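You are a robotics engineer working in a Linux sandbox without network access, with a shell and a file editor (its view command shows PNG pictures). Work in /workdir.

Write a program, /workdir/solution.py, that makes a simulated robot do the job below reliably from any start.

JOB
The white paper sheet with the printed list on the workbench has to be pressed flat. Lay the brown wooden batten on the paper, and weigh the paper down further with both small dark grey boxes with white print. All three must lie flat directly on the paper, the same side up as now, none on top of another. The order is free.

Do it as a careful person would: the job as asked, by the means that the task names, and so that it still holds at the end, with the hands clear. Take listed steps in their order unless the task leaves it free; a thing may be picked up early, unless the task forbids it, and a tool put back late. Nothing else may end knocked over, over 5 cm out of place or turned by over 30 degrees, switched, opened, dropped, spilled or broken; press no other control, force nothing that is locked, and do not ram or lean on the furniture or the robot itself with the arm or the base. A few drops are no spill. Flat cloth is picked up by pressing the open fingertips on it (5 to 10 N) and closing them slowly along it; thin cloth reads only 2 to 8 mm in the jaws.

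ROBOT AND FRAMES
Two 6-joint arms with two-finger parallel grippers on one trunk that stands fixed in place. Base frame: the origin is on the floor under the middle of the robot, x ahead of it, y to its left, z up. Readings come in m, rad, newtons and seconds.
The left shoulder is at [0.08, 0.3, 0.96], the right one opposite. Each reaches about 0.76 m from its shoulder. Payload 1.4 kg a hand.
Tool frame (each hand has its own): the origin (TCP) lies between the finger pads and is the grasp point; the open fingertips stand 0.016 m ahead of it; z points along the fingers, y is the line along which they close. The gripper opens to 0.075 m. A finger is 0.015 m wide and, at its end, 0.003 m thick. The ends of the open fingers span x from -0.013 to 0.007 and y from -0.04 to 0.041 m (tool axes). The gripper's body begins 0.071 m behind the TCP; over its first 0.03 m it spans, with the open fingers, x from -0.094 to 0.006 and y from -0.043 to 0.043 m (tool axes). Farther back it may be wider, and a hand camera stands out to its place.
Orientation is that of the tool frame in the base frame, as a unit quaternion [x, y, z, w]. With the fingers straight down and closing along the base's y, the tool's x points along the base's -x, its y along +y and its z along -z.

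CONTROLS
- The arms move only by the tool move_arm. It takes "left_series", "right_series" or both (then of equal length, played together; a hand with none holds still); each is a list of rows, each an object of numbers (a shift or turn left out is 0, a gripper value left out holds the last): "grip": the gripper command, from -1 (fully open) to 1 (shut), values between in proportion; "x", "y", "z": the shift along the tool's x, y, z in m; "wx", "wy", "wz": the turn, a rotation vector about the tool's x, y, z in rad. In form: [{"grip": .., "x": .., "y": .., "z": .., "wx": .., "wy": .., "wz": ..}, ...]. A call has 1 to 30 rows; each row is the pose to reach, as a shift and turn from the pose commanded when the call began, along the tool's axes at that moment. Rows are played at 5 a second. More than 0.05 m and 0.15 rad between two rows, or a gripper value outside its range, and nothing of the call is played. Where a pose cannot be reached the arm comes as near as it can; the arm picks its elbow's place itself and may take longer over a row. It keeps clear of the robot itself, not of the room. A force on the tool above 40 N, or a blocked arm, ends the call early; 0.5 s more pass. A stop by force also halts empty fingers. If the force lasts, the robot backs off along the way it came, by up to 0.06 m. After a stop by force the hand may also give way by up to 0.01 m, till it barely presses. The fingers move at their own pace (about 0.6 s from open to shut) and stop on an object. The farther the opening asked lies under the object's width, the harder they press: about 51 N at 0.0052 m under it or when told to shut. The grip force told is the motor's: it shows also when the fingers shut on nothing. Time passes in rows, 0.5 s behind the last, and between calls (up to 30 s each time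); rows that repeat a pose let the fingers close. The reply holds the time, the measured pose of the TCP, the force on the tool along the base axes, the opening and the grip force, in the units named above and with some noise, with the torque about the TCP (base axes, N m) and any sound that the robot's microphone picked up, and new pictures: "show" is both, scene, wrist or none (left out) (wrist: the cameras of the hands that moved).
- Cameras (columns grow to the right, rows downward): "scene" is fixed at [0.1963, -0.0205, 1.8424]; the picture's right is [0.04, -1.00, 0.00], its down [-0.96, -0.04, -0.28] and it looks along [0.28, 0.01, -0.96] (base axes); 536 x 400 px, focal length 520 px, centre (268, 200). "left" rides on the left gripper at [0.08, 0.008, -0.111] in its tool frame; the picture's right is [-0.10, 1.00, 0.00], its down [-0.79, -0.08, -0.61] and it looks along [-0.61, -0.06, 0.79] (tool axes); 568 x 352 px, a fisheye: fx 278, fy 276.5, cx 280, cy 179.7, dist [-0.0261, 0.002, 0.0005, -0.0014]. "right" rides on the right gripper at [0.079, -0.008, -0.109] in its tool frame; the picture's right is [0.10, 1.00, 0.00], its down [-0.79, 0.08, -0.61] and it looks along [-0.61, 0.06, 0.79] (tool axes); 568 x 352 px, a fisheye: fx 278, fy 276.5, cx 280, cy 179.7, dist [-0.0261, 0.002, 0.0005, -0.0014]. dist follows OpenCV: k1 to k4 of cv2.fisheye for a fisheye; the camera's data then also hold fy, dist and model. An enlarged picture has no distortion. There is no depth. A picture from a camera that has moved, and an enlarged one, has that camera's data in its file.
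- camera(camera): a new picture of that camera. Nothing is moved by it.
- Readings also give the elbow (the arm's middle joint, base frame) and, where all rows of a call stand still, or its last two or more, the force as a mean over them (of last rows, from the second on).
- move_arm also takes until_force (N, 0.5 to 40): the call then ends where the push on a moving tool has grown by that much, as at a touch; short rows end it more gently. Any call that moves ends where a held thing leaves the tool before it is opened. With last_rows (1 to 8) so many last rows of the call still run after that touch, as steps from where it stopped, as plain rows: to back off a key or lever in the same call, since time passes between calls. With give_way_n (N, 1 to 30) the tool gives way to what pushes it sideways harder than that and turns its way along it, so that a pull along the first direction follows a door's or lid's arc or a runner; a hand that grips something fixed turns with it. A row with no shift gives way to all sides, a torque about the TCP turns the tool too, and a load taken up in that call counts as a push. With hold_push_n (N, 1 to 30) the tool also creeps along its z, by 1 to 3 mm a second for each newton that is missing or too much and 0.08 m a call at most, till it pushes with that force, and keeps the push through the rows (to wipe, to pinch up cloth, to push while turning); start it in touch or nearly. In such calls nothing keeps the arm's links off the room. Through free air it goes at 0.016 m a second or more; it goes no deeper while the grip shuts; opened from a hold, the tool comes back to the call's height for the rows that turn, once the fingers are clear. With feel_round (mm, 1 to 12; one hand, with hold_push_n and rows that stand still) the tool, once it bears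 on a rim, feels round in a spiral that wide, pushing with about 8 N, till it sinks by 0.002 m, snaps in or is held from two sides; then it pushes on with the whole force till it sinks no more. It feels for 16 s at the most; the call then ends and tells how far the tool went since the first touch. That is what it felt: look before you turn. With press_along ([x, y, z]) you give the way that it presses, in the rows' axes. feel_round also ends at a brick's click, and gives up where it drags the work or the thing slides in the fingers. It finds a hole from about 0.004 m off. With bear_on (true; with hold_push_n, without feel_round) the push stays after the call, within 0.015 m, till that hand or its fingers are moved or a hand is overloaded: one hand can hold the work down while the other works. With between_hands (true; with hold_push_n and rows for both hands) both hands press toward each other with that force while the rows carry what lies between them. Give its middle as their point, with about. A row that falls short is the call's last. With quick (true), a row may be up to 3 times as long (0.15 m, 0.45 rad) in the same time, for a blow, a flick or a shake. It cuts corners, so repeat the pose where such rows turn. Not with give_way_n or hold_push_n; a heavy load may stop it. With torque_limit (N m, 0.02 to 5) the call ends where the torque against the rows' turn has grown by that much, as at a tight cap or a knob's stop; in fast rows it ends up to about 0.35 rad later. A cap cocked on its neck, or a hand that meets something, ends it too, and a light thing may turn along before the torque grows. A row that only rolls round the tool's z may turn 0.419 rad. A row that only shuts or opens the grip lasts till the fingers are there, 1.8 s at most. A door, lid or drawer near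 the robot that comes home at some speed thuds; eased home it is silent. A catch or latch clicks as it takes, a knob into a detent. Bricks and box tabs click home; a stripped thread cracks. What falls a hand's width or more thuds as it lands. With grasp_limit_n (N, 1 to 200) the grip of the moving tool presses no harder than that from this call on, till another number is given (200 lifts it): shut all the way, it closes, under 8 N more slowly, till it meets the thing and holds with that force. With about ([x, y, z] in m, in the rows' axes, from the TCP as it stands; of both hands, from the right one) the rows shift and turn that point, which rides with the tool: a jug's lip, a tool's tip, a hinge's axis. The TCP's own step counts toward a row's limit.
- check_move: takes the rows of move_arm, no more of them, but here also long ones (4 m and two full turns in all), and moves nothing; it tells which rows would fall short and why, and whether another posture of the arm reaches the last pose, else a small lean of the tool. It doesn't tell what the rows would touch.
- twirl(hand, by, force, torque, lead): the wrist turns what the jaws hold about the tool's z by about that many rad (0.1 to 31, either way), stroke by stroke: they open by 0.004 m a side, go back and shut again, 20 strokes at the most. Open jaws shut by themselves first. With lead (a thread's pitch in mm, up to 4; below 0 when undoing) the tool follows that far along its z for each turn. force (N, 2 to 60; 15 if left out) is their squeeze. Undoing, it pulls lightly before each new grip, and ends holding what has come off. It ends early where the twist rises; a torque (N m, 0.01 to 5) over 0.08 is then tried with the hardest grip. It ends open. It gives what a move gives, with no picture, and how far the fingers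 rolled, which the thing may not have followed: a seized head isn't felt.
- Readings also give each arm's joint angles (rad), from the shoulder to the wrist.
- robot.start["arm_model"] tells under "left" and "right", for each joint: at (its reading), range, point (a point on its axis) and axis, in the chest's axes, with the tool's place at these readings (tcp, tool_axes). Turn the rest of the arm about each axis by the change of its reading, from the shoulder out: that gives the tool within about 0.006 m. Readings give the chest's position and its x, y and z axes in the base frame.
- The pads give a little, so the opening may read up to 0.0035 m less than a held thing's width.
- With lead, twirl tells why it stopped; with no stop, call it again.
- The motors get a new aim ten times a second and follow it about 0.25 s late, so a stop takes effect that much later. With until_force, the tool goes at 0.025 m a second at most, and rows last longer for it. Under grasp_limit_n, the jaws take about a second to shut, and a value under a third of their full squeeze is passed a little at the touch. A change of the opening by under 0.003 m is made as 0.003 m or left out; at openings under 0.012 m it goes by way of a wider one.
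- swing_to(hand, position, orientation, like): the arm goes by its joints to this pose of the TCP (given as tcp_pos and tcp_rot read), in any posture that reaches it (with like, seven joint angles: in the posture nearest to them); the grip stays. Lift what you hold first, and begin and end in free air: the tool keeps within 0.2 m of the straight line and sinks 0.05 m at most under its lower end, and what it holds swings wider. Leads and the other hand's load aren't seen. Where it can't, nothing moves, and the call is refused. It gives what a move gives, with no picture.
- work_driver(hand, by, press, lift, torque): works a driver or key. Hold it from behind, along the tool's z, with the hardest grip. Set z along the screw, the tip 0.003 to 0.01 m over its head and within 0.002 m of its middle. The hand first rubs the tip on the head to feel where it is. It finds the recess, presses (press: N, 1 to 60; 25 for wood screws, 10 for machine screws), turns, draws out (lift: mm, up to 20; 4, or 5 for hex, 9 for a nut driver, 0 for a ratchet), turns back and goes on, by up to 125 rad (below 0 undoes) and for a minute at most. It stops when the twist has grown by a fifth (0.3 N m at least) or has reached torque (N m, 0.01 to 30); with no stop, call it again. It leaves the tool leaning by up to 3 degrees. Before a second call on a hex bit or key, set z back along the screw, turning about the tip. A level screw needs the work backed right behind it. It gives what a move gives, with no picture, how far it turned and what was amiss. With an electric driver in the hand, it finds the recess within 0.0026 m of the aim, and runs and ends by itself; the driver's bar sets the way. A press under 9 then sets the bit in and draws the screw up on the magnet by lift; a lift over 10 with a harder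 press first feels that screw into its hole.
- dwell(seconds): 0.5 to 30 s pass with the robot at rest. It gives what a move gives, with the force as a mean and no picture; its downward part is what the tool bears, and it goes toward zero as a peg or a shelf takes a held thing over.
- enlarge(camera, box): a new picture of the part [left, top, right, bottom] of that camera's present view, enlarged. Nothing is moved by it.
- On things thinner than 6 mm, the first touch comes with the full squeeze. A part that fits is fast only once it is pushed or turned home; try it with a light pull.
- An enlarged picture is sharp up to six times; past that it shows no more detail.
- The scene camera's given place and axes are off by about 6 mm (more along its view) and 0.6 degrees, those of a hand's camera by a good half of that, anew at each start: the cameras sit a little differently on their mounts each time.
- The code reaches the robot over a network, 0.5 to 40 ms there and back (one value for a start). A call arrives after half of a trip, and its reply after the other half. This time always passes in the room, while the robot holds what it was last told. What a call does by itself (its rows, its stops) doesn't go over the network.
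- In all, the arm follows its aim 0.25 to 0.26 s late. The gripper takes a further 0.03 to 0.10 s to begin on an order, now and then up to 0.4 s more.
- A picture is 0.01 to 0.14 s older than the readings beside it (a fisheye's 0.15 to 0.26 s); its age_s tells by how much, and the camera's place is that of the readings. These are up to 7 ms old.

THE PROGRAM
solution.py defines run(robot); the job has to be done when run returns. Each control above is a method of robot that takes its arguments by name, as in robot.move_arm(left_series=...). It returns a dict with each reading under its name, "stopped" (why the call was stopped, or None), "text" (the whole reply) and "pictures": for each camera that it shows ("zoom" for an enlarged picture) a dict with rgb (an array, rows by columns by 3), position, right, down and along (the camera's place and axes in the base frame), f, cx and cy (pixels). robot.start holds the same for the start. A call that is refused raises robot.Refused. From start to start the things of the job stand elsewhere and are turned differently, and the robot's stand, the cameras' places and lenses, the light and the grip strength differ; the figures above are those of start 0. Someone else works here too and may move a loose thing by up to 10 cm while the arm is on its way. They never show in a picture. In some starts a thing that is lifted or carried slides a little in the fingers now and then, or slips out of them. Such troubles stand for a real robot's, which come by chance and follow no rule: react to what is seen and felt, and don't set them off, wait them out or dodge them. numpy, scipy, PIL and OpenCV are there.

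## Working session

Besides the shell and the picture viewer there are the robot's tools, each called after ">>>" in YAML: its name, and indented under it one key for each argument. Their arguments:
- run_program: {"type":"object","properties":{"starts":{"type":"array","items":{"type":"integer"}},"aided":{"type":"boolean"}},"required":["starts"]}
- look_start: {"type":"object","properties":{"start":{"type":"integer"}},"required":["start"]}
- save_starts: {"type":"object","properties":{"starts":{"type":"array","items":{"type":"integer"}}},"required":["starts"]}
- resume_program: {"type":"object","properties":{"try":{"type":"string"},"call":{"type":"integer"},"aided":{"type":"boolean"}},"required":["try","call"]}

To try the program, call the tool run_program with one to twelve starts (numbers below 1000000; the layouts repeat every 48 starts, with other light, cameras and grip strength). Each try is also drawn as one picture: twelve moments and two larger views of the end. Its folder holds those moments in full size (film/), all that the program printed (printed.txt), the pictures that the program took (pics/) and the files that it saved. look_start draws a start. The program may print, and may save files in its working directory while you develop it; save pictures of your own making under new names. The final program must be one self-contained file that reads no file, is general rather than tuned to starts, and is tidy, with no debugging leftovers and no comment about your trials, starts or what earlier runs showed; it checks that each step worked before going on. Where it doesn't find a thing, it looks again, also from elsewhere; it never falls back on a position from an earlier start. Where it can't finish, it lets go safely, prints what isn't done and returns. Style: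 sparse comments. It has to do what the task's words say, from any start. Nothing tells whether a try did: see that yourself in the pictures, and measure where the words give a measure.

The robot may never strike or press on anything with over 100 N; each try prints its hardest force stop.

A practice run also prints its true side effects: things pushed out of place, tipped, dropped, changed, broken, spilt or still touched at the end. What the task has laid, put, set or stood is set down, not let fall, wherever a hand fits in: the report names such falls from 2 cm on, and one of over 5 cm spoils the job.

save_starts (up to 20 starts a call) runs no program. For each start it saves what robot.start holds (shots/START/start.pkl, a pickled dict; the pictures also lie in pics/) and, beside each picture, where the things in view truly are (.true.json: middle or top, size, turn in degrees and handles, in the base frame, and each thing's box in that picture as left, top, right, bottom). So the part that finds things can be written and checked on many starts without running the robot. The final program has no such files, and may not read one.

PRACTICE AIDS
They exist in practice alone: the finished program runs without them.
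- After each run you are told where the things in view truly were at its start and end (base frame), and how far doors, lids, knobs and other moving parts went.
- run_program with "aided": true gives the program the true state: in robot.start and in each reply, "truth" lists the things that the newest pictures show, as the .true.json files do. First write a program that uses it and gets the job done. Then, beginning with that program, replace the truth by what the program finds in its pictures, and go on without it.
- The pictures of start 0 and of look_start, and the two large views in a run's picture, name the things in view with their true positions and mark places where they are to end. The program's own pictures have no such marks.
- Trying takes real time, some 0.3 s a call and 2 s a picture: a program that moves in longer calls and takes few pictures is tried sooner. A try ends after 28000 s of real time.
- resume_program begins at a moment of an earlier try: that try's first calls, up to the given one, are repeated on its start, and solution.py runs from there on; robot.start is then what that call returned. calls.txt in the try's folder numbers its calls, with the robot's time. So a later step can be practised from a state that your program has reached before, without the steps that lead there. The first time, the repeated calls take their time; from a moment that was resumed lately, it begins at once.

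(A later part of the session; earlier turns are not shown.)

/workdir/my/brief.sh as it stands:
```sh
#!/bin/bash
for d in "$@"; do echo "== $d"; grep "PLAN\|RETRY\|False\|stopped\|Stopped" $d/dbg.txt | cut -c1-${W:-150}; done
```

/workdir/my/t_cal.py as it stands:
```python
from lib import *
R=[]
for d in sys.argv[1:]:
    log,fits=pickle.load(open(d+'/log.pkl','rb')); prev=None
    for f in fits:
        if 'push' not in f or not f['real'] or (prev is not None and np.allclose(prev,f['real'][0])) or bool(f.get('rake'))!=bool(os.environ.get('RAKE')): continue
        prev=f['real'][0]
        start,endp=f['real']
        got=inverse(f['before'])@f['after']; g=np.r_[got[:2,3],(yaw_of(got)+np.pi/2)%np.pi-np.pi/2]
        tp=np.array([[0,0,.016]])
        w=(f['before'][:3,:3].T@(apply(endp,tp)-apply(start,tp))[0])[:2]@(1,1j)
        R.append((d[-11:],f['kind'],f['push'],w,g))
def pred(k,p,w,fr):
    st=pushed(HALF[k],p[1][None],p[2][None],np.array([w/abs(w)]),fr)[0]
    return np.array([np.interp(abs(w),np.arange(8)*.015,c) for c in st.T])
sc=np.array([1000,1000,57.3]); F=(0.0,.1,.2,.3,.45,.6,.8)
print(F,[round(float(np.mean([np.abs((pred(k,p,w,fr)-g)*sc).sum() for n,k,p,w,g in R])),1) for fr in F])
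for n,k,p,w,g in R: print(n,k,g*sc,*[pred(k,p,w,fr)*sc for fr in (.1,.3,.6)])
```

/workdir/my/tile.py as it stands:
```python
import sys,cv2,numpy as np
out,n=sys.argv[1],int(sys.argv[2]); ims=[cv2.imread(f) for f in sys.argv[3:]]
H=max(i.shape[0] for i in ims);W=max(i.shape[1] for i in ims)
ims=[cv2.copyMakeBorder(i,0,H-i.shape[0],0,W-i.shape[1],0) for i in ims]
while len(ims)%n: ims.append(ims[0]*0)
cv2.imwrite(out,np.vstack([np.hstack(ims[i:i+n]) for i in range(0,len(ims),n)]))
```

```bash
cd /workdir; my/brief.sh runs/018_* | grep -v "False.*\[0. 0. 0.\]$" | grep -v "^stopped"; cd my;  RAKE=1 python3 t_cal.py ../runs/018_* | head -1;  python3 t_cal.py ../runs/018_* | head -1
```

```text
== runs/018_start12
PLAN 15 RELAY off 30 batten right tilt 39 slack 82 (586,-158,21) -> (596,-107,0) got (596,-107,0)
PLAN 36 RAKE tip 111-8j way 98 len 105 box left tilt 55 slack 68 (823,183,125) -> (791,126,167) got (807,135,160)
PLAN 66 RAKE tip 57-74j way 61 len 90 box left tilt 55 slack 39 (807,135,160) -> (763,81,151) got (780,93,154)
PLAN 97 RAKE tip 2+120j way -52 len 75 box right tilt 55 slack 30 (780,93,154) -> (756,150,169) got (764,134,157)
PLAN 123 PUSH tip 22-52j way 100 len 30 box left tilt 57 slack 26 (764,134,157) -> (763,121,163) got (764,125,163)
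PLAN 137 RAKE tip 11+79j way -70 len 90 box left tilt 55 slack 44 (764,125,163) -> (747,192,7) got (755,186,6)
PLAN 166 CARRY off 18 box right tilt 55 slack 36 (700,-273,4) -> (560,86,19) got (558,86,19)
PLAN 188 CARRY off 28 box left tilt 55 slack 17 (755,186,6) -> (656,83,4) got (654,85,4)
PLAN 210 CARRY off 75 batten left tilt 50 slack 16 (611,-112,0) -> (600,170,4) got (603,170,4)
== runs/018_start36
PLAN 15 PUSH tip 19+49j way -60 len 60 box left tilt 68 slack 63 (781,156,59) -> (803,145,40) got (795,144,40)
PLAN 29 PUSH tip -63-0j way 27 len 30 box left tilt 57 slack 32 (795,144,40) -> (801,150,34) got (800,147,39)
PLAN 43 PUSH tip 62+42j way -133 len 45 box left tilt 68 slack 7 (800,147,39) -> (805,127,28) got (806,137,28)
PLAN 58 PUSH tip -52+1j way 30 len 45 box left tilt 68 slack 41 (806,137,28) -> (826,150,15) got (829,146,17)
PLAN 72 RAKE tip -126-82j way 100 len 45 box right tilt 55 slack 30 (829,146,17) -> (822,171,1) got (827,157,7)
PLAN 99 RAKE tip -131-101j way 82 len 30 box right tilt 55 slack 44 (827,157,7) -> (828,168,180) got (827,159,5)
PLAN 127 RAKE tip -116-92j way 127 len 30 box right tilt 55 slack 25 (827,159,5) -> (825,167,179) got (826,160,5)
PLAN 156 PUSH tip -52+32j way 48 len 30 box left tilt 68 slack 51 (826,160,5) -> (826,160,5) got (826,160,5)
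   look v39 False err [ -4.75   3.63 -26.38] [-1.74  5.79  1.11] change [0. 0. 0.] [0. 0. 0.] [34.  0.  0.  0.] [79.  0.  7.  0.]
RETRY the box is not where it was
PLAN 172 PUSH tip -52+34j way -90 len 30 box left tilt 68 slack 44 (826,160,5) -> (826,160,5) got (826,159,5)
PLAN 182 PUSH tip -30+48j way -128 len 30 box left tilt 68 slack 31 (826,159,5) -> (826,159,5) got (826,159,5)
PLAN 196 PUSH tip -54+35j way 12 len 30 box left tilt 68 slack 57 (826,159,5) -> (826,159,5) got (826,160,5)
== runs/018_start45
PLAN 15 PUSH tip 79-2j way 178 len 105 box left tilt 57 slack 34 (780,238,97) -> (807,169,134) got (823,183,118)
RETRY the batten is not where it was
PLAN 29 RAKE tip 88-24j way 108 len 105 box left tilt 55 slack 23 (823,183,118) -> (793,122,160) got (823,183,118)
PLAN 39 RELAY off 95 batten right tilt 50 slack 27 (751,-56,2) -> (683,-46,176) got (687,-44,176)
RETRY the box is not where it was
PLAN 61 RAKE tip 90-20j way 109 len 105 box left tilt 55 slack 30 (823,183,118) -> (793,122,160) got (823,183,118)
RETRY the box is not where it was
PLAN 85 RAKE tip 85-21j way 99 len 105 box left tilt 55 slack 30 (823,183,118) -> (793,128,160) got (823,183,118)
RETRY the box is not where it was
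PLAN 112 RAKE tip 92-21j way 112 len 105 box left tilt 55 slack 33 (823,182,118) -> (795,119,156) got (823,183,118)
PLAN 139 RAKE tip 88-20j way 107 len 105 box left tilt 55 slack 31 (823,182,118) -> (792,123,160) got (805,125,137)
PLAN 169 RAKE tip 101-48j way 92 len 105 box left tilt 55 slack 35 (805,125,137) -> (751,57,147) got (765,63,151)
PLAN 199 PUSH tip 37-46j way 117 len 30 box left tilt 68 slack 28 (765,63,151) -> (761,49,158) got (766,51,156)
PLAN 213 PUSH tip 120+37j way -110 len 30 batten right tilt 38 slack 52 (716,-53,176) -> (722,-46,173) got (725,-44,172)
PLAN 225 RAKE tip -17+87j way -46 len 60 box right tilt 55 slack 53 (766,51,156) -> (747,92,161) got (758,77,162)
PLAN 253 RAKE tip 39-83j way 50 len 90 box left tilt 55 slack 47 (758,77,162) -> (713,33,145) got (729,42,149)
PLAN 283 RAKE tip -59+47j way -39 len 60 box right tilt 55 slack 41 (729,42,149) -> (710,90,151) got (717,81,150)
PLAN 313 CARRY off 18 box left tilt 55 slack 11 (717,81,150) -> (558,177,4) got (558,177,4)
PLAN 334 RELAY off 95 batten right tilt 55 slack 18 (741,-50,171) -> (609,24,172) got (607,25,172)
PLAN 356 CARRY off 30 batten left tilt 39 slack 34 (607,25,172) -> (602,270,5) got (603,268,4)
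PLAN 376 PUSH tip -67-32j way 5 len 105 box right tilt 48 slack 30 (622,-140,134) -> (550,-77,136) got (559,-99,152)
   look v96 False err [  3.37 -11.63  -1.9 ] [ 0.47 -0.55 -0.87] change [0. 0. 0.] [-0.  0. -0.] [20.  0.  0.] [49.  0.  0.]
PLAN 388 CARRY off 10 box left tilt 45 slack 23 (559,-99,152) -> (660,184,5) got (660,187,5)
(0.0, 0.1, 0.2, 0.3, 0.45, 0.6, 0.8) [15.1, 15.6, 19.6, 22.3, 24.4, 26.9, 27.1]
(0.0, 0.1, 0.2, 0.3, 0.45, 0.6, 0.8) [9.9, 10.1, 10.8, 12.0, 13.9, 15.1, 15.7]
```

```bash
cd /workdir; grep -B3 "RETRY the box" runs/018_start45/dbg.txt | grep "look\|in hand" | cut -c1-200; grep -h "look v" runs/018_start45/dbg.txt | sed -n 14,30p | cut -c1-200; L=$(grep -B3 "RETRY the box" runs/018_start45/dbg.txt | grep -o "look v[0-9]*" | sed 's/look v//' | xargs printf "runs/018_start45/v%03d.jpg "); python3 my/tile.py my/t.png 2 $L runs/018_start36/v039.jpg
```

```text
   in hand [ 1.25 -0.05 -1.81] [-0.07  0.15  0.02] [24.] [31.]
   look v20 True err [ 4.31 -6.22  2.47] [-0.69 -0.5  -1.51] change [-0.32  2.25  2.9 ] [-0.42  0.45  0.05] [18.  7. 91.] [ 44.   8. 100.]
   in hand [ 1.09 -0.05 -1.67] [-0.07  0.03  0.07] [25.] [31.]
   look v25 True err [ 3.7  -6.19  2.01] [-0.59 -0.58 -1.49] change [-0.96  1.64  2.07] [-0.31  0.45  0.06] [17.  4. 90.] [44.  7. 99.]
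   in hand [ 1.42 -0.01 -2.17] [ 0.03  0.17 -0.08] [22.] [30.]
   look v31 True err [ 4.11 -5.89  2.38] [-0.62 -0.41 -1.43] change [0.22 1.02 1.79] [-0.43  0.78  0.09] [19.  0. 93.] [ 45.   0. 104.]
   look v19 True err [  3.4  -10.07  -2.5 ] [-0.42 -0.01 -1.51] change [ 0.    0.55 -1.6 ] [ 0.09  0.21 -0.01] [50. 54. 50.] [52. 78. 56.]
   look v20 True err [ 4.31 -6.22  2.47] [-0.69 -0.5  -1.51] change [-0.32  2.25  2.9 ] [-0.42  0.45  0.05] [18.  7. 91.] [ 44.   8. 100.]
   look v22 True err [ 4.16 -9.42 -0.98] [-0.48 -0.08 -1.27] change [ 0.85 -0.48 -1.11] [ 0.46 -0.64  0.14] [27. 72. 64. 72.] [45. 76. 66. 72.]
   look v23 True err [  3.6  -10.46  -0.75] [-0.49 -0.19 -1.44] change [-0.7  -1.4   0.23] [-0.01 -0.02 -0.14] [34. 68. 59. 60.] [48. 79. 62. 63.]
   look v24 True err [ 3.65 -9.7  -2.43] [-0.39 -0.09 -1.5 ] change [ 0.06  0.4  -1.56] [ 0.12  0.17 -0.05] [51. 60. 48.] [53. 78. 51.]
   look v25 True err [ 3.7  -6.19  2.01] [-0.59 -0.58 -1.49] change [-0.96  1.64  2.07] [-0.31  0.45  0.06] [17.  4. 90.] [44.  7. 99.]
   look v27 True err [ 5.73 -7.98  1.42] [-1.95 -0.86 -0.46] change [0.4  0.09 0.8 ] [-0.44 -0.67  0.37] [ 29.  35.  56. 164.] [ 52.  40.  56. 164.]
   look v28 True err [ 4.75 -9.35 -0.65] [-0.51  0.07 -1.35] change [ 0.68  0.49 -1.65] [ 1.03 -0.03 -0.14] [28. 74. 64. 70.] [45. 77. 66. 71.]
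   look v29 True err [  4.26 -10.44  -0.69] [-0.44 -0.09 -1.5 ] change [-0.68 -1.81 -0.17] [ 0.04 -0.02 -0.1 ] [31. 67. 61. 60.] [49. 80. 61. 61.]
   look v30 True err [ 4.21 -9.86 -2.53] [-0.39 -0.05 -1.45] change [ 0.01 -0.16 -1.66] [0.09 0.12 0.06] [52. 61. 43.] [54. 79. 48.]
   look v31 True err [ 4.11 -5.89  2.38] [-0.62 -0.41 -1.43] change [0.22 1.02 1.79] [-0.43  0.78  0.09] [19.  0. 93.] [ 45.   0. 104.]
   look v33 True err [ 5.65 -7.75  1.35] [-1.87 -0.79 -0.38] change [-0.32  0.72  0.47] [-0.27 -0.78  0.31] [ 29.  36.  54. 162.] [ 52.  41.  54. 162.]
   look v34 True err [ 5.02 -9.37 -0.62] [-0.52  0.03 -1.3 ] change [ 0.36  0.35 -1.17] [ 0.83 -0.13 -0.19] [29. 74. 66. 69.] [46. 78. 66. 69.]
   look v35 True err [  4.11 -10.61  -0.82] [-0.54 -0.02 -1.46] change [-1.07 -2.16 -0.11] [-0.04  0.07 -0.13] [32. 70. 61. 55.] [49. 81. 62. 59.]
   look v36 True err [ 4.02 -9.85 -2.3 ] [-0.46 -0.02 -1.42] change [ 0.06 -0.13 -1.3 ] [0.1  0.09 0.07] [51. 51. 41.] [54. 73. 46.]
   look v37 True err [ 1.34 -7.18  3.62] [-0.4  -0.95 -1.85] change [-2.08 -0.5   2.55] [-0.15  0.18 -0.37] [24.  0. 92.] [ 43.   0. 101.]
   look v38 True err [ 1.   -4.86  3.3 ] [-0.43 -0.74 -1.65] change [-0.32  2.25 -0.26] [-0.02  0.2   0.2 ] [ 22.   0. 100.] [ 42.   0. 113.]
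```

View /workdir/my/t.png

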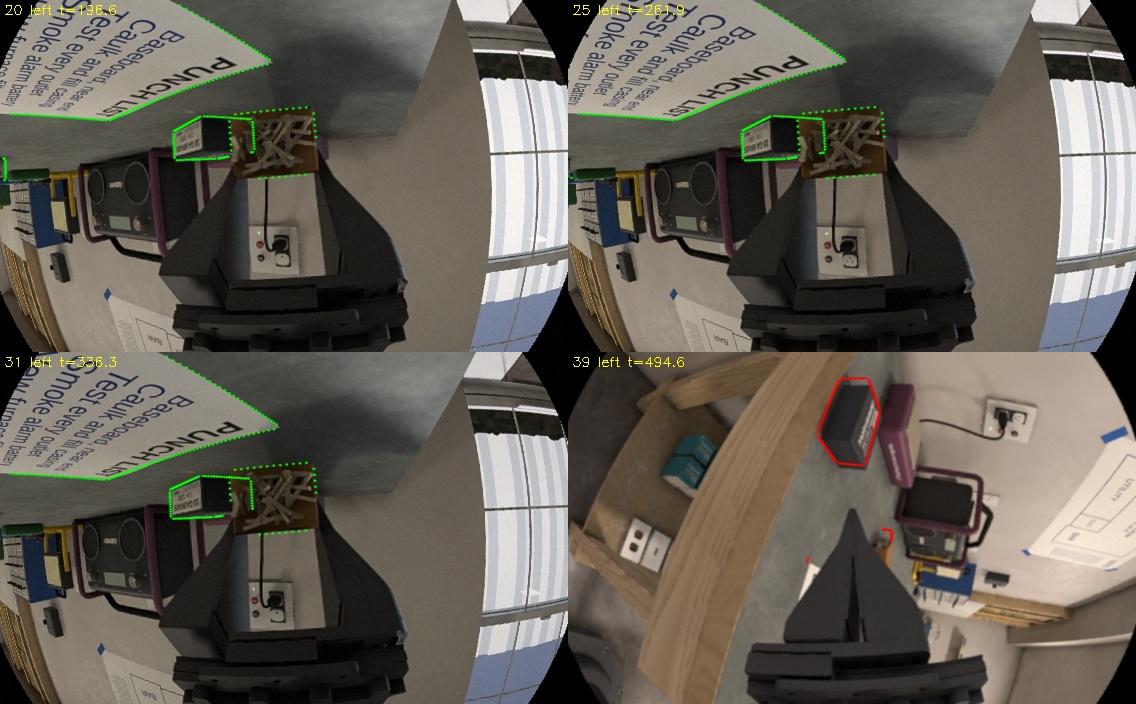

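```bash
cd /workdir; ls; ls src my; wc -l src/*; cat src/d_plan.py
```

```text
my
pics
runs
shots
solution.py
src
start0
my:
__pycache__
base0.py
base1.py
brief.sh
build.py
ed.py
fing.py
kin0.py
lib.py
m0.png
m1.png
m2.png
m3.png
mont.py
p0.png
p0.txt
p1.png
p1.txt
reach.py
show.sh
side.py
src_v1
src_v2
stats.py
stiff.py
t.png
t_box.py
t_box2.py
t_cal.py
t_det.py
t_f.py
t_f2.py
t_f3.py
t_f4.py
t_j.py
t_plan.py
t_push.py
t_st.py
t_v.py
tile.py
two.sh
vis0.py

src:
a_geom.py
b_vision.py
c_arm.py
d_plan.py
e_job.py
z_dev.py
   88 src/a_geom.py
  313 src/b_vision.py
  234 src/c_arm.py
  375 src/d_plan.py
  293 src/e_job.py
  112 src/z_dev.py
 1415 total


# ---------------------------------------------------------------- planning

GRIP_OFFSETS = {"box": (0.0, -0.010, -0.018, -0.028), "batten": (0.0, -0.03, -0.055, 0.03, 0.055, -0.075, -0.095)}
GRIP_TILTS = np.radians((-12, 3, 15, 25, 33, 39, 45, 50, 55))
LIFT = 0.025
HEIGHTS = (LIFT, 0.048, 0.07)
CLEAR_OF_TOP = 0.036
SKIN = 0.004
STRIDE = 0.0015

# Hold and tools are tool poses in the thing's frame.
Carry = namedtuple("Carry", "arm index hold target final")
Push = namedtuple("Push", "arm index tools after")
Rake = namedtuple("Rake", "arm index tools after carry")
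# In the tool frame: four edges from tips to roots, points that must not touch, and points best kept over the bench.
# Leans are the ways to hold it: tilt and roll (degrees), and height over the bench.
Pusher = namedtuple("Pusher", "tips roots untouched borne opening span leans")


def hold_at(kind, flip, tilt, offset):
    """A level grasp across the thing's width, as low as the hand's camera lets it be."""
    height = np.maximum(0.0235, 0.0125 + 0.1 * np.sin(tilt) - 0.111 * np.cos(tilt))
    return about(2, flip) @ pose_of(np.stack([offset, 0 * offset, height - HALF[kind][2]], -1)) @ hand_axes(0, tilt)


def holds_for(kind):
    """All grasps on a thing, and how much each is disliked."""
    flip, tilt, offset = np.array(list(itertools.product((0, np.pi), GRIP_TILTS, GRIP_OFFSETS[kind]))).T
    return hold_at(kind, flip, tilt, offset), 0.3 * (tilt / tilt.max()) ** 6 + 0.3 * (offset / offset.min()) ** 2


def shut_fingers():
    tips, roots = (np.array([(x, y, z) for x in (0.006, back) for y in (-side, side)])
                   for back, side, z in ((-0.010, 0.002, 0.016), (-0.070, 0.022, -0.055)))
    leans = [(38, 0, 0.009), (48, 0, 0.011), (57, 90, 0.009), (57, -90, 0.009), (68, 90, 0.016), (68, -90, 0.016)]
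    return Pusher(tips, roots, np.vstack([*finger_points(0)[:, -10:], HAND_BODY]), np.zeros((0, 3)), 0, 0.045, leans)


def held_batten():
    hold = hold_at("batten", 0, GRIP_TILTS[-1], GRIP_OFFSETS["batten"][-1])
    corners = apply(inverse(hold), HALF["batten"] * [(1, 1, -1), (1, -1, -1), (-1, -1, -1), (-1, 1, -1)])
    untouched = np.vstack([*finger_points(OPEN), HAND_BODY])
    return Pusher(corners, np.roll(corners, 1, 0), untouched, corners.mean(0)[None], release_opening("batten"), 0.12,
                  [(np.degrees(GRIP_TILTS[-1]), 0, 0)])


def backed_off(tools, height):
    """The tool poses raised by this height and drawn back along the fingers."""
    back = -tools[..., :3, 2] * (1, 1, 0) / np.maximum(-tools[..., 2:3, 2], 0.65)
    return shifted(tools, height * (UP + back))


def rim_of(kind):
    """Points along the lower edges of a thing."""
    a, b, c = HALF[kind]
    along, across = np.linspace(-a, a, int(a / 0.008) + 1), np.linspace(-b, b, int(b / 0.008) + 1)
    return np.array([(x, y, -c) for x in along for y in (-b, b)] + [(x, y, -c) for x in (-a, a) for y in across[1:-1]])


def release_opening(kind):
    return min(OPEN, 2 * HALF[kind][1] + 0.014)


def on_paper(thing, paper):
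    beyond = np.abs(apply(inverse(paper.pose), corners_of(thing))[:, :2]).max(0) - HALF["paper"][:2]
    return beyond[0] < (0.022 if thing.kind == "batten" else 0.002) and beyond[1] < 0.002


def same_place(thing, other):
    return thing.kind == other.kind and distance_to(other.kind, other.pose, corners_of(thing)).max() < 0.005


def due(things, paper):
    """The indices of the things that don't lie on the paper, or not clear of the others."""
    def overlaps(thing):
        rim = apply(thing.pose, rim_of(thing.kind) * (1, 1, 0))
        return any(distance_to(other.kind, other.pose, rim).min() < -0.005 for other in things if other is not thing)

    return [index for index, thing in enumerate(things) if not on_paper(thing, paper) or overlaps(thing)]


def pushing_edges(pusher, half, tools):
    """The pusher's edges up to a thing's top, seen from above in its frame (complex numbers)."""
    tips, roots = apply(tools, pusher.tips), apply(tools, pusher.roots)
    share = np.clip((half[2] - tips[..., 2]) / np.maximum((roots - tips)[..., 2], 1e-6), 0.01, 1)
    return tips[..., :2] @ (1, 1j), share * ((roots - tips)[..., :2] @ (1, 1j))


def nearest_contact(half, tips, edges):
    """The point of a rectangle, SKIN under its rim, that is nearest to the edges, and the way from them to it."""
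    a, b = half[:2] - SKIN
    corners = np.array([a + 1j * b, a - 1j * b, -a + 1j * b, -a - 1j * b])
    share = np.clip(((corners - tips[..., None]) / edges[..., None]).real, 0, 1)
    on_edge = np.hstack([tips, (tips[..., None] + share * edges[..., None]).reshape(-1, 16)])
    on_rim = on_edge.real.clip(-a, a) + 1j * on_edge.imag.clip(-b, b)
    nearest = np.arange(len(tips)), np.abs(on_rim - on_edge).argmin(1)
    return on_rim[nearest], (on_rim - on_edge)[nearest] + 1e-12


def pushed(half, tips, edges, way, friction):
    """The shifts and turns (x, y, yaw) that a sliding thing has made after every tenth stride of the edges."""
    middle, yaw, stages, gyration = 0 * way, np.zeros(len(way)), [], (half[:2] ** 2).sum()
    for stride in range(71):
        turn = np.exp(1j * yaw)
        point, gap = nearest_contact(half, (tips + (stride * STRIDE * way - middle)[:, None]) / turn[:, None],
                                     edges / turn[:, None])
        normal = gap / np.abs(gap)
        lever = 1j * (point - SKIN * normal)
        sticking = way / turn - lever * (way / turn * lever.conj()).real / (gyration + np.abs(lever) ** 2)
        force = normal * np.exp(1j * np.angle(sticking / normal).clip(-friction, friction))
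        spin = (force * lever.conj()).real / gyration
        amount = np.maximum(SKIN - np.abs(gap), 0) / ((force + spin * lever) / normal).real
        middle, yaw = middle + turn * force * amount, yaw + spin * amount
        if stride % 10 == 0:
            stages.append(np.column_stack([middle.real, middle.imag, yaw]))
    return np.stack(stages, 1)


def planar(steps):
    return pose_of(steps * (1, 1, 0)) @ about(2, steps[..., 2])


class Planner:
    """Chooses the next move. Efforts under 1 stand for grasps that can be made."""

    def __init__(self, arms, bench, paper, things, setbacks):
        self.arms, self.bench, self.paper, self.things = arms, bench, paper, things
        self.due = due(things, paper)
        self.variety, self.least_gain = 0.2 * max(setbacks - 1, 0), 0.15 - 0.2 * max(setbacks - 1, 0)
        self.random = np.random.default_rng(int(arms[0].reply["time_s"] + arms[1].reply["time_s"]))

    def others(self, index, things=None):
        return [thing for other, thing in enumerate(things or self.things) if other != index]

    def distance(self, poses):
        return np.min([np.linalg.norm((poses[..., :3, 3] - arm.base)[..., :2], axis=-1) for arm in self.arms], axis=0)

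    def room(self, points, obstacles):
        gaps = [distance_to(thing.kind, thing.pose, points) for thing in obstacles]
        return np.min([self.bench.clear_of_clutter(points), *gaps], axis=(0, -1))

    def hand_room(self, tools, opening, obstacles):
        fingers, body = apply(tools, np.vstack(finger_points(opening))), apply(tools, HAND_BODY)
        return np.min([self.room(fingers, obstacles) - 0.005, self.room(body, obstacles) - 0.008,
                       body[..., 2].min(-1) - BENCH_Z - 0.007], axis=0)

    def efforts(self, arm, kind, poses, obstacles, opening):
        """The effort of each grasp (last axis) on a thing at these poses."""
        holds, dislike = holds_for(kind)
        tools = poses[..., None, :, :] @ holds
        away = backed_off(tools, CLEAR_OF_TOP)
        margin = np.min([arm.slack(stage) for stage in (tools, shifted(tools, UP * LIFT), away)], axis=0)
        near = margin > -0.03
        room = np.minimum(*(self.hand_room(stage[near], opening, obstacles) for stage in (tools, away)))
        margin[near] = np.where(room < 0, np.minimum(margin[near], 0) + np.maximum(room, -0.02), margin[near])
        return dislike + 15 * (0.03 - np.minimum(margin, 0.03)) + (margin < 0.003) + 10 * np.maximum(-margin, 0)

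    def beyond_grasp(self, thing):
        return min(self.efforts(arm, thing.kind, thing.pose, [], OPEN).min() for arm in self.arms) >= 1

    def far(self, index):
        thing = self.things[index]
        return thing.kind == "box" and self.distance(thing.pose) > 0.70 and self.beyond_grasp(thing)

    def places(self, kind, side, end):
        """Poses on the paper: the batten along one long edge, the boxes in the corners at the other."""
        if kind == "batten":
            u, v, yaw = 0, side * 0.051, np.array([0, np.pi])
        else:
            yaw = np.radians(np.arange(0, 360, 15))
            extent = np.abs(about(2, yaw)[:, :2, :2]) @ HALF[kind][:2]
            u, v = end * (0.090 - extent[:, 0]), -side * (0.068 - extent[:, 1])
        return pose_of(self.paper.pose[:3, 3] * (1, 1, 0)) @ about(2, yaw_of(self.paper.pose)) @ lying(kind, u, v, yaw)

    def placing(self, kind, places, obstacles):
        """The effort by arm, place and grasp."""
        askew = 0.15 * np.abs(np.sin(2 * (yaw_of(places) - yaw_of(self.paper.pose))))
        askew += 9 * (self.room(apply(places, rim_of(kind)), obstacles) < 0.010)
        return np.array([self.efforts(arm, kind, places, obstacles, release_opening(kind)) + askew[:, None]
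                         for arm in self.arms])

    def remaining(self, kind, poses, placing, obstacles):
        """Roughly how many more moves it takes before a thing at these poses can be carried to its place."""
        picking = np.array([self.efforts(arm, kind, poses, obstacles, OPEN) for arm in self.arms])
        best = placing.min(1)[:, None]
        direct = np.where(best < 1, picking + 0.5 * best, 99).min((0, 2))
        easiest = picking.min((0, 2))
        distance = self.distance(poses) - HALF[kind][0] + HALF["box"][0]
        easiest = np.where(easiest < 1, easiest, np.maximum(easiest, np.interp(distance, (0.72, 0.75), (0, 5))) +
                           np.interp(distance, (0.64, 0.71, 1.01), (0, 2.8, 30)))
        return np.minimum(direct, easiest + 1.3 + 0.5 * best.min()) + 99 * (best.min() >= 1)

    def crowding(self, thing, laid, obstacles):
        """What it costs that others lie in the way of the carry, or of a hand that has to push the thing first."""
        def count(end, width):
            way = np.linspace(thing.pose[:3, 3], np.r_[end[:2], thing.pose[2, 3]], 12)
            return sum(distance_to(other.kind, other.pose, way).min() < width for other in obstacles)

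        inward = min((arm.base - thing.pose[:3, 3] for arm in self.arms), key=np.linalg.norm)
        return 0.4 * count(laid.pose[:3, 3], 0.04) + self.beyond_grasp(thing) * count(thing.pose[:3, 3] + 0.35 * inward, 0.07)

    def first_steps(self):
        """Which thing to take next and where to, best first, judged by whole orders of laying."""
        indices, steps = range(len(self.things)), {}
        orders = [order for count in indices for order in itertools.permutations(indices, count + 1)
                  if set(self.due) <= set(order)]
        for side, end in itertools.product((-1, 1), repeat=2):
            after = {(): (0, self.things)}
            for order in orders:
                for count, index in enumerate(order):
                    total, things = after[order[:count]]
                    if order[:count + 1] in after:
                        continue
                    thing, obstacles = things[index], self.others(index, things)
                    places = self.places(thing.kind, side, end * (-1) ** index)
                    placing = self.placing(thing.kind, places, obstacles)
                    laid = Thing(thing.kind, places[placing.min((0, 2)).argmin()])
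                    cost = self.remaining(thing.kind, thing.pose[None], placing, obstacles)[0]
                    cost += self.crowding(thing, laid, obstacles) + 1
                    if index not in self.due:
                        cost += 1 if np.linalg.norm((laid.pose - thing.pose)[:2, 3]) > 0.025 else 999
                    after[order[:count + 1]] = (total + cost * (1 - 0.02 * count),
                                                [laid if other == index else things[other] for other in indices])
                key = order[0], side, end * (-1) ** order[0] * (self.things[order[0]].kind == "box")
                steps[key] = min(steps.get(key, 9999), after[order][0])
        log_line("  steps", sorted((round(float(v), 2), k) for k, v in steps.items())[:5]) #D
        ranked = sorted(steps, key=steps.get)
        urgent = [next(step for step in ranked if step[0] == index) for index in self.due if self.far(index)]
        return urgent + [step for step in ranked if step not in urgent and (step == ranked[0] or step[0] in self.due)]

    def carry_path(self, arm, kind, hold, start, end, obstacles, heights=HEIGHTS):
        """Tool poses that take a lifted thing over the bench, as low as the way allows; None if there are none."""
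        share = np.linspace(0, 1, 25)
        turn = (yaw_of(end) - yaw_of(start) + np.pi) % (2 * np.pi) - np.pi
        line = end[:3, 3] - start[:3, 3]
        across, rim = np.cross(UP, line) / (np.linalg.norm(line) + 0.01), rim_of(kind)
        for height, bow, timing, swept in itertools.product(heights, (0, 0.04, -0.04, 0.08, -0.08),
                                                            (1, 0.5, 2.5), (turn, turn - 2 * np.pi * np.sign(turn))):
            x, y, _ = (start[:3, 3] + np.outer(share, line) + np.outer(bow * np.sin(np.pi * share), across)).T
            flat = lying(kind, x, y, yaw_of(start) + swept * share ** timing)
            rise = np.linspace(LIFT, height, 4)
            poses = shifted(flat[np.r_[[0] * 4, :25, [24] * 4]], np.outer(np.r_[rise, [height] * 25, rise[::-1]], UP))
            tools = arm.drawn_in(poses @ hold)
            if arm.slack(tools).min() < -0.002 or np.abs(np.diff(arm.solve(tools)[0], axis=0)).max() > 0.7:
                continue
            poses = tools @ inverse(hold)
            room = np.minimum(self.room(apply(poses, rim), obstacles) - 0.014,
                              self.hand_room(tools, 2 * HALF[kind][1], obstacles) - 0.004)
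            beside = self.room(apply(poses, rim) * (1, 1, 0), []) - 0.01
            over = self.bench.inside(poses[:, :3, 3]) - 0.03
            if all(gap.min() >= min(0, gap[0], gap[-1]) - 0.001 for gap in (room, beside, over)):
                return tools
        return None

    def best_carry(self, index, targets, costs, final):
        """The lowest and cheapest carry that has a free way; costs go by arm, target and grasp."""
        thing, holds = self.things[index], holds_for(self.things[index].kind)[0]
        ranks = np.argsort(costs + self.variety * self.random.random(costs.shape), axis=None)[:16]
        for height, rank in itertools.product(HEIGHTS, ranks):
            arm, target, hold = np.unravel_index(rank, costs.shape)
            if costs[arm, target, hold] < 50 and self.carry_path(self.arms[arm], thing.kind, holds[hold], thing.pose,
                                                                 targets[target], self.others(index), [height]) is not None:
                return costs[arm, target, hold], Carry(self.arms[arm], index, holds[hold], targets[target], final)
        return np.inf, None

    def best_relay(self, index, picking, placing):
        """A carry to a free spot from where the thing is easier to take on."""
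        kind, obstacles = self.things[index].kind, self.others(index)
        spots = lying(kind, *self.random.uniform((0.36, -0.3, -np.pi), (0.72, 0.3, np.pi), (3000, 3)).T)
        rims = apply(spots, rim_of(kind))
        spots = spots[(self.bench.inside(rims).min(1) > 0.012) & (self.room(rims, obstacles) > 0.02)][:500]
        setting = np.array([self.efforts(arm, kind, spots, obstacles, release_opening(kind)) for arm in self.arms])
        costs = np.where((setting < 1) & (picking < 1), 0.5 * (setting + picking), 99)
        left = self.remaining(kind, np.vstack([self.things[index].pose[None], spots]), placing, obstacles)
        costs += (np.where(left[0] - left[1:] > self.least_gain, left[1:], 99) + 0.6 +
                  0.3 * (self.room(apply(spots, rim_of(kind)), [self.paper]) < 0.01) +
                  np.linalg.norm((spots - self.things[index].pose)[:, :2, 3], axis=1))[:, None]
        return self.best_carry(index, spots, costs, False) if len(spots) else (np.inf, None)

    def push_starts(self, arm, thing, pusher, count=40000):
        """Random tool poses, in a thing's frame, with the pusher just beside it."""
        half = HALF[thing.kind]
        tilt, roll, height = self.random.choice(pusher.leans, count).T
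        heading = np.arctan2(*(thing.pose[:3, 3] - arm.base)[1::-1]) + self.random.uniform(-1, 1, count)
        axes = hand_axes(heading - yaw_of(thing.pose), np.radians(tilt), np.radians(roll))
        tips = apply(axes, pusher.tips)
        spot = self.random.uniform(-1, 1, (count, 3)) * (half + pusher.span) - tips.mean(1)
        spot[:, 2] = height - half[2] - tips[..., 2].min(1)
        tools = shifted(axes, spot)
        gap = np.abs(nearest_contact(half, *pushing_edges(pusher, half, tools))[1]) - SKIN
        return tools[(gap > 0.008) & (gap < 0.015) & (arm.slack(thing.pose @ tools) > 0.001)][:1500]

    def best_push(self, arm, index, placing, pusher, obstacles):
        thing, others = self.things[index], self.others(index)
        half, rim = HALF[thing.kind], rim_of(thing.kind)
        tools = np.repeat(self.push_starts(arm, thing, pusher), 4, 0)
        if not len(tools):
            return np.inf, None
        tips, edges = pushing_edges(pusher, half, tools)
        gap = nearest_contact(half, tips, edges)[1]
        way = gap / np.abs(gap) * np.exp(1j * self.random.uniform(-0.9, 0.9, len(tools)))
        stages = np.array([pushed(half, tips + miss * way[:, None], edges, way, friction)
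                           for miss, friction in ((0, 0.2), (0.004j, 0.07), (-0.004j, 0.07))])
        lengths = 10 * STRIDE * np.arange(stages.shape[2])
        tools = shifted(tools[:, None], lengths[:, None] * np.column_stack([way.real, way.imag, 0 * way.real])[:, None])

        grid = np.array([0.008, 0.008, 0.12])
        cells, lookup = np.unique(np.rint(stages / grid).reshape(-1, 3), axis=0, return_inverse=True)
        lookup, poses = lookup.reshape(stages.shape[:3]), thing.pose @ planar(cells * grid)
        rims = apply(poses, rim)
        gaps = np.array([self.room(rims, others) - 0.012, self.room(rims, [self.paper]) - 0.008,
                         self.bench.inside(rims).min(-1) - 0.015])
        free = (gaps >= np.minimum(gaps[:, lookup[0, 0, 0], None], 0) - 0.001).all(0)
        slack = np.minimum.accumulate(arm.slack(thing.pose @ tools), 1)
        possible = np.logical_and.accumulate(free[lookup].all(0), 1) & (slack > 0.001)
        values, needed = np.full(len(cells), 99.0), np.unique(lookup[:, possible])
        for part in np.array_split(needed, 1 + len(needed) // 200):
            values[part] = self.remaining(thing.kind, poses[part], placing, others)
        left = values[lookup].mean(0)
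        costs = np.where(possible & (left[:, :1] - left > self.least_gain), left, np.inf)
        costs += 0.7 + 3 * lengths + 0.3 * (1 + tools[..., 2, 2]) + 12 * np.maximum(0.025 - slack, 0)
        costs += 0.6 * (self.bench.inside(apply(thing.pose @ tools[:, :1], pusher.borne)) < 0.02).any(-1)
        costs += self.variety * self.random.random((len(costs), 1))
        costs[:, :2] = np.inf
        for rank in np.argsort(costs, axis=None)[:600]:
            option, last = np.unravel_index(rank, costs.shape)
            path, moved = tools[option, :last + 1], planar(stages[0, option, :last + 1])
            stops = thing.pose @ np.vstack([path, backed_off(path[[0, -1]], CLEAR_OF_TOP)])
            sides = apply(stops, np.vstack(np.linspace(pusher.tips, pusher.roots, 12)))
            room = min(self.hand_room(stops, pusher.opening, obstacles).min(), self.room(sides, obstacles).min() - 0.006,
                       distance_to(thing.kind, moved, apply(path, pusher.untouched)).min() - 0.002)
            if costs[option, last] < 50 and room > 0:
                log_push(thing.pose @ moved[-1], tips[option], edges[option], way[option], last, costs[option, last]) #D
                return costs[option, last], Push(arm, index, path[[0, -1]], thing.pose @ moved[-1])
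        return np.inf, None

    def best_rake(self, arm, index, placing):
        """A sweep of the batten that draws a far box nearer, or the move that brings the batten to hand for it."""
        batten = len(self.things) - 1
        cost, push = self.best_push(arm, index, placing, held_batten(), self.others(index)[:-1])
        if not push or self.things[batten].kind != "batten":
            return np.inf, None
        holds = holds_for("batten")[0]
        ends = [len(holds) // 2 - 1, len(holds) - 1]
        usable = np.full((len(self.arms), len(ends), len(holds)), 99)
        usable[self.arms.index(arm), (0, 1), ends] = 0
        move = self.best_move(batten, self.things[index].pose @ push.tools[0] @ inverse(holds[ends]), usable)
        if isinstance(move, Carry) and move.final:
            return cost + 0.6, Rake(*push, move)
        return cost + 1.2 if move else np.inf, move

    def best_move(self, index, places, placing):
        """The carry to one of the places, or else the move that prepares it best, or None."""
        thing, obstacles = self.things[index], self.others(index)
        picking = np.array([self.efforts(arm, thing.kind, thing.pose[None], obstacles, OPEN) for arm in self.arms])
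        _, move = self.best_carry(index, places, np.where((picking < 1) & (placing < 1), picking + placing, 99), True)
        if move:
            return move
        options = [self.best_relay(index, picking, placing)] if picking.min() < 1 else []
        if distance_to("paper", self.paper.pose, apply(thing.pose, rim_of(thing.kind))).min() > 0.002:
            options += [self.best_push(arm, index, placing, shut_fingers(), obstacles) for arm in self.arms]
            options += [self.best_rake(arm, index, placing) for arm in self.arms if self.far(index)]
        log_line("  prep", index, [round(float(o[0]), 2) for o in options]) #D
        return min(options, key=lambda option: option[0], default=(np.inf, None))[1]

    def next_move(self):
        for index, side, end in self.first_steps()[:6]:
            kind = self.things[index].kind
            places = self.places(kind, side, end)
            move = self.best_move(index, places, self.placing(kind, places, self.others(index)))
            if move:
                return move
        return None
```

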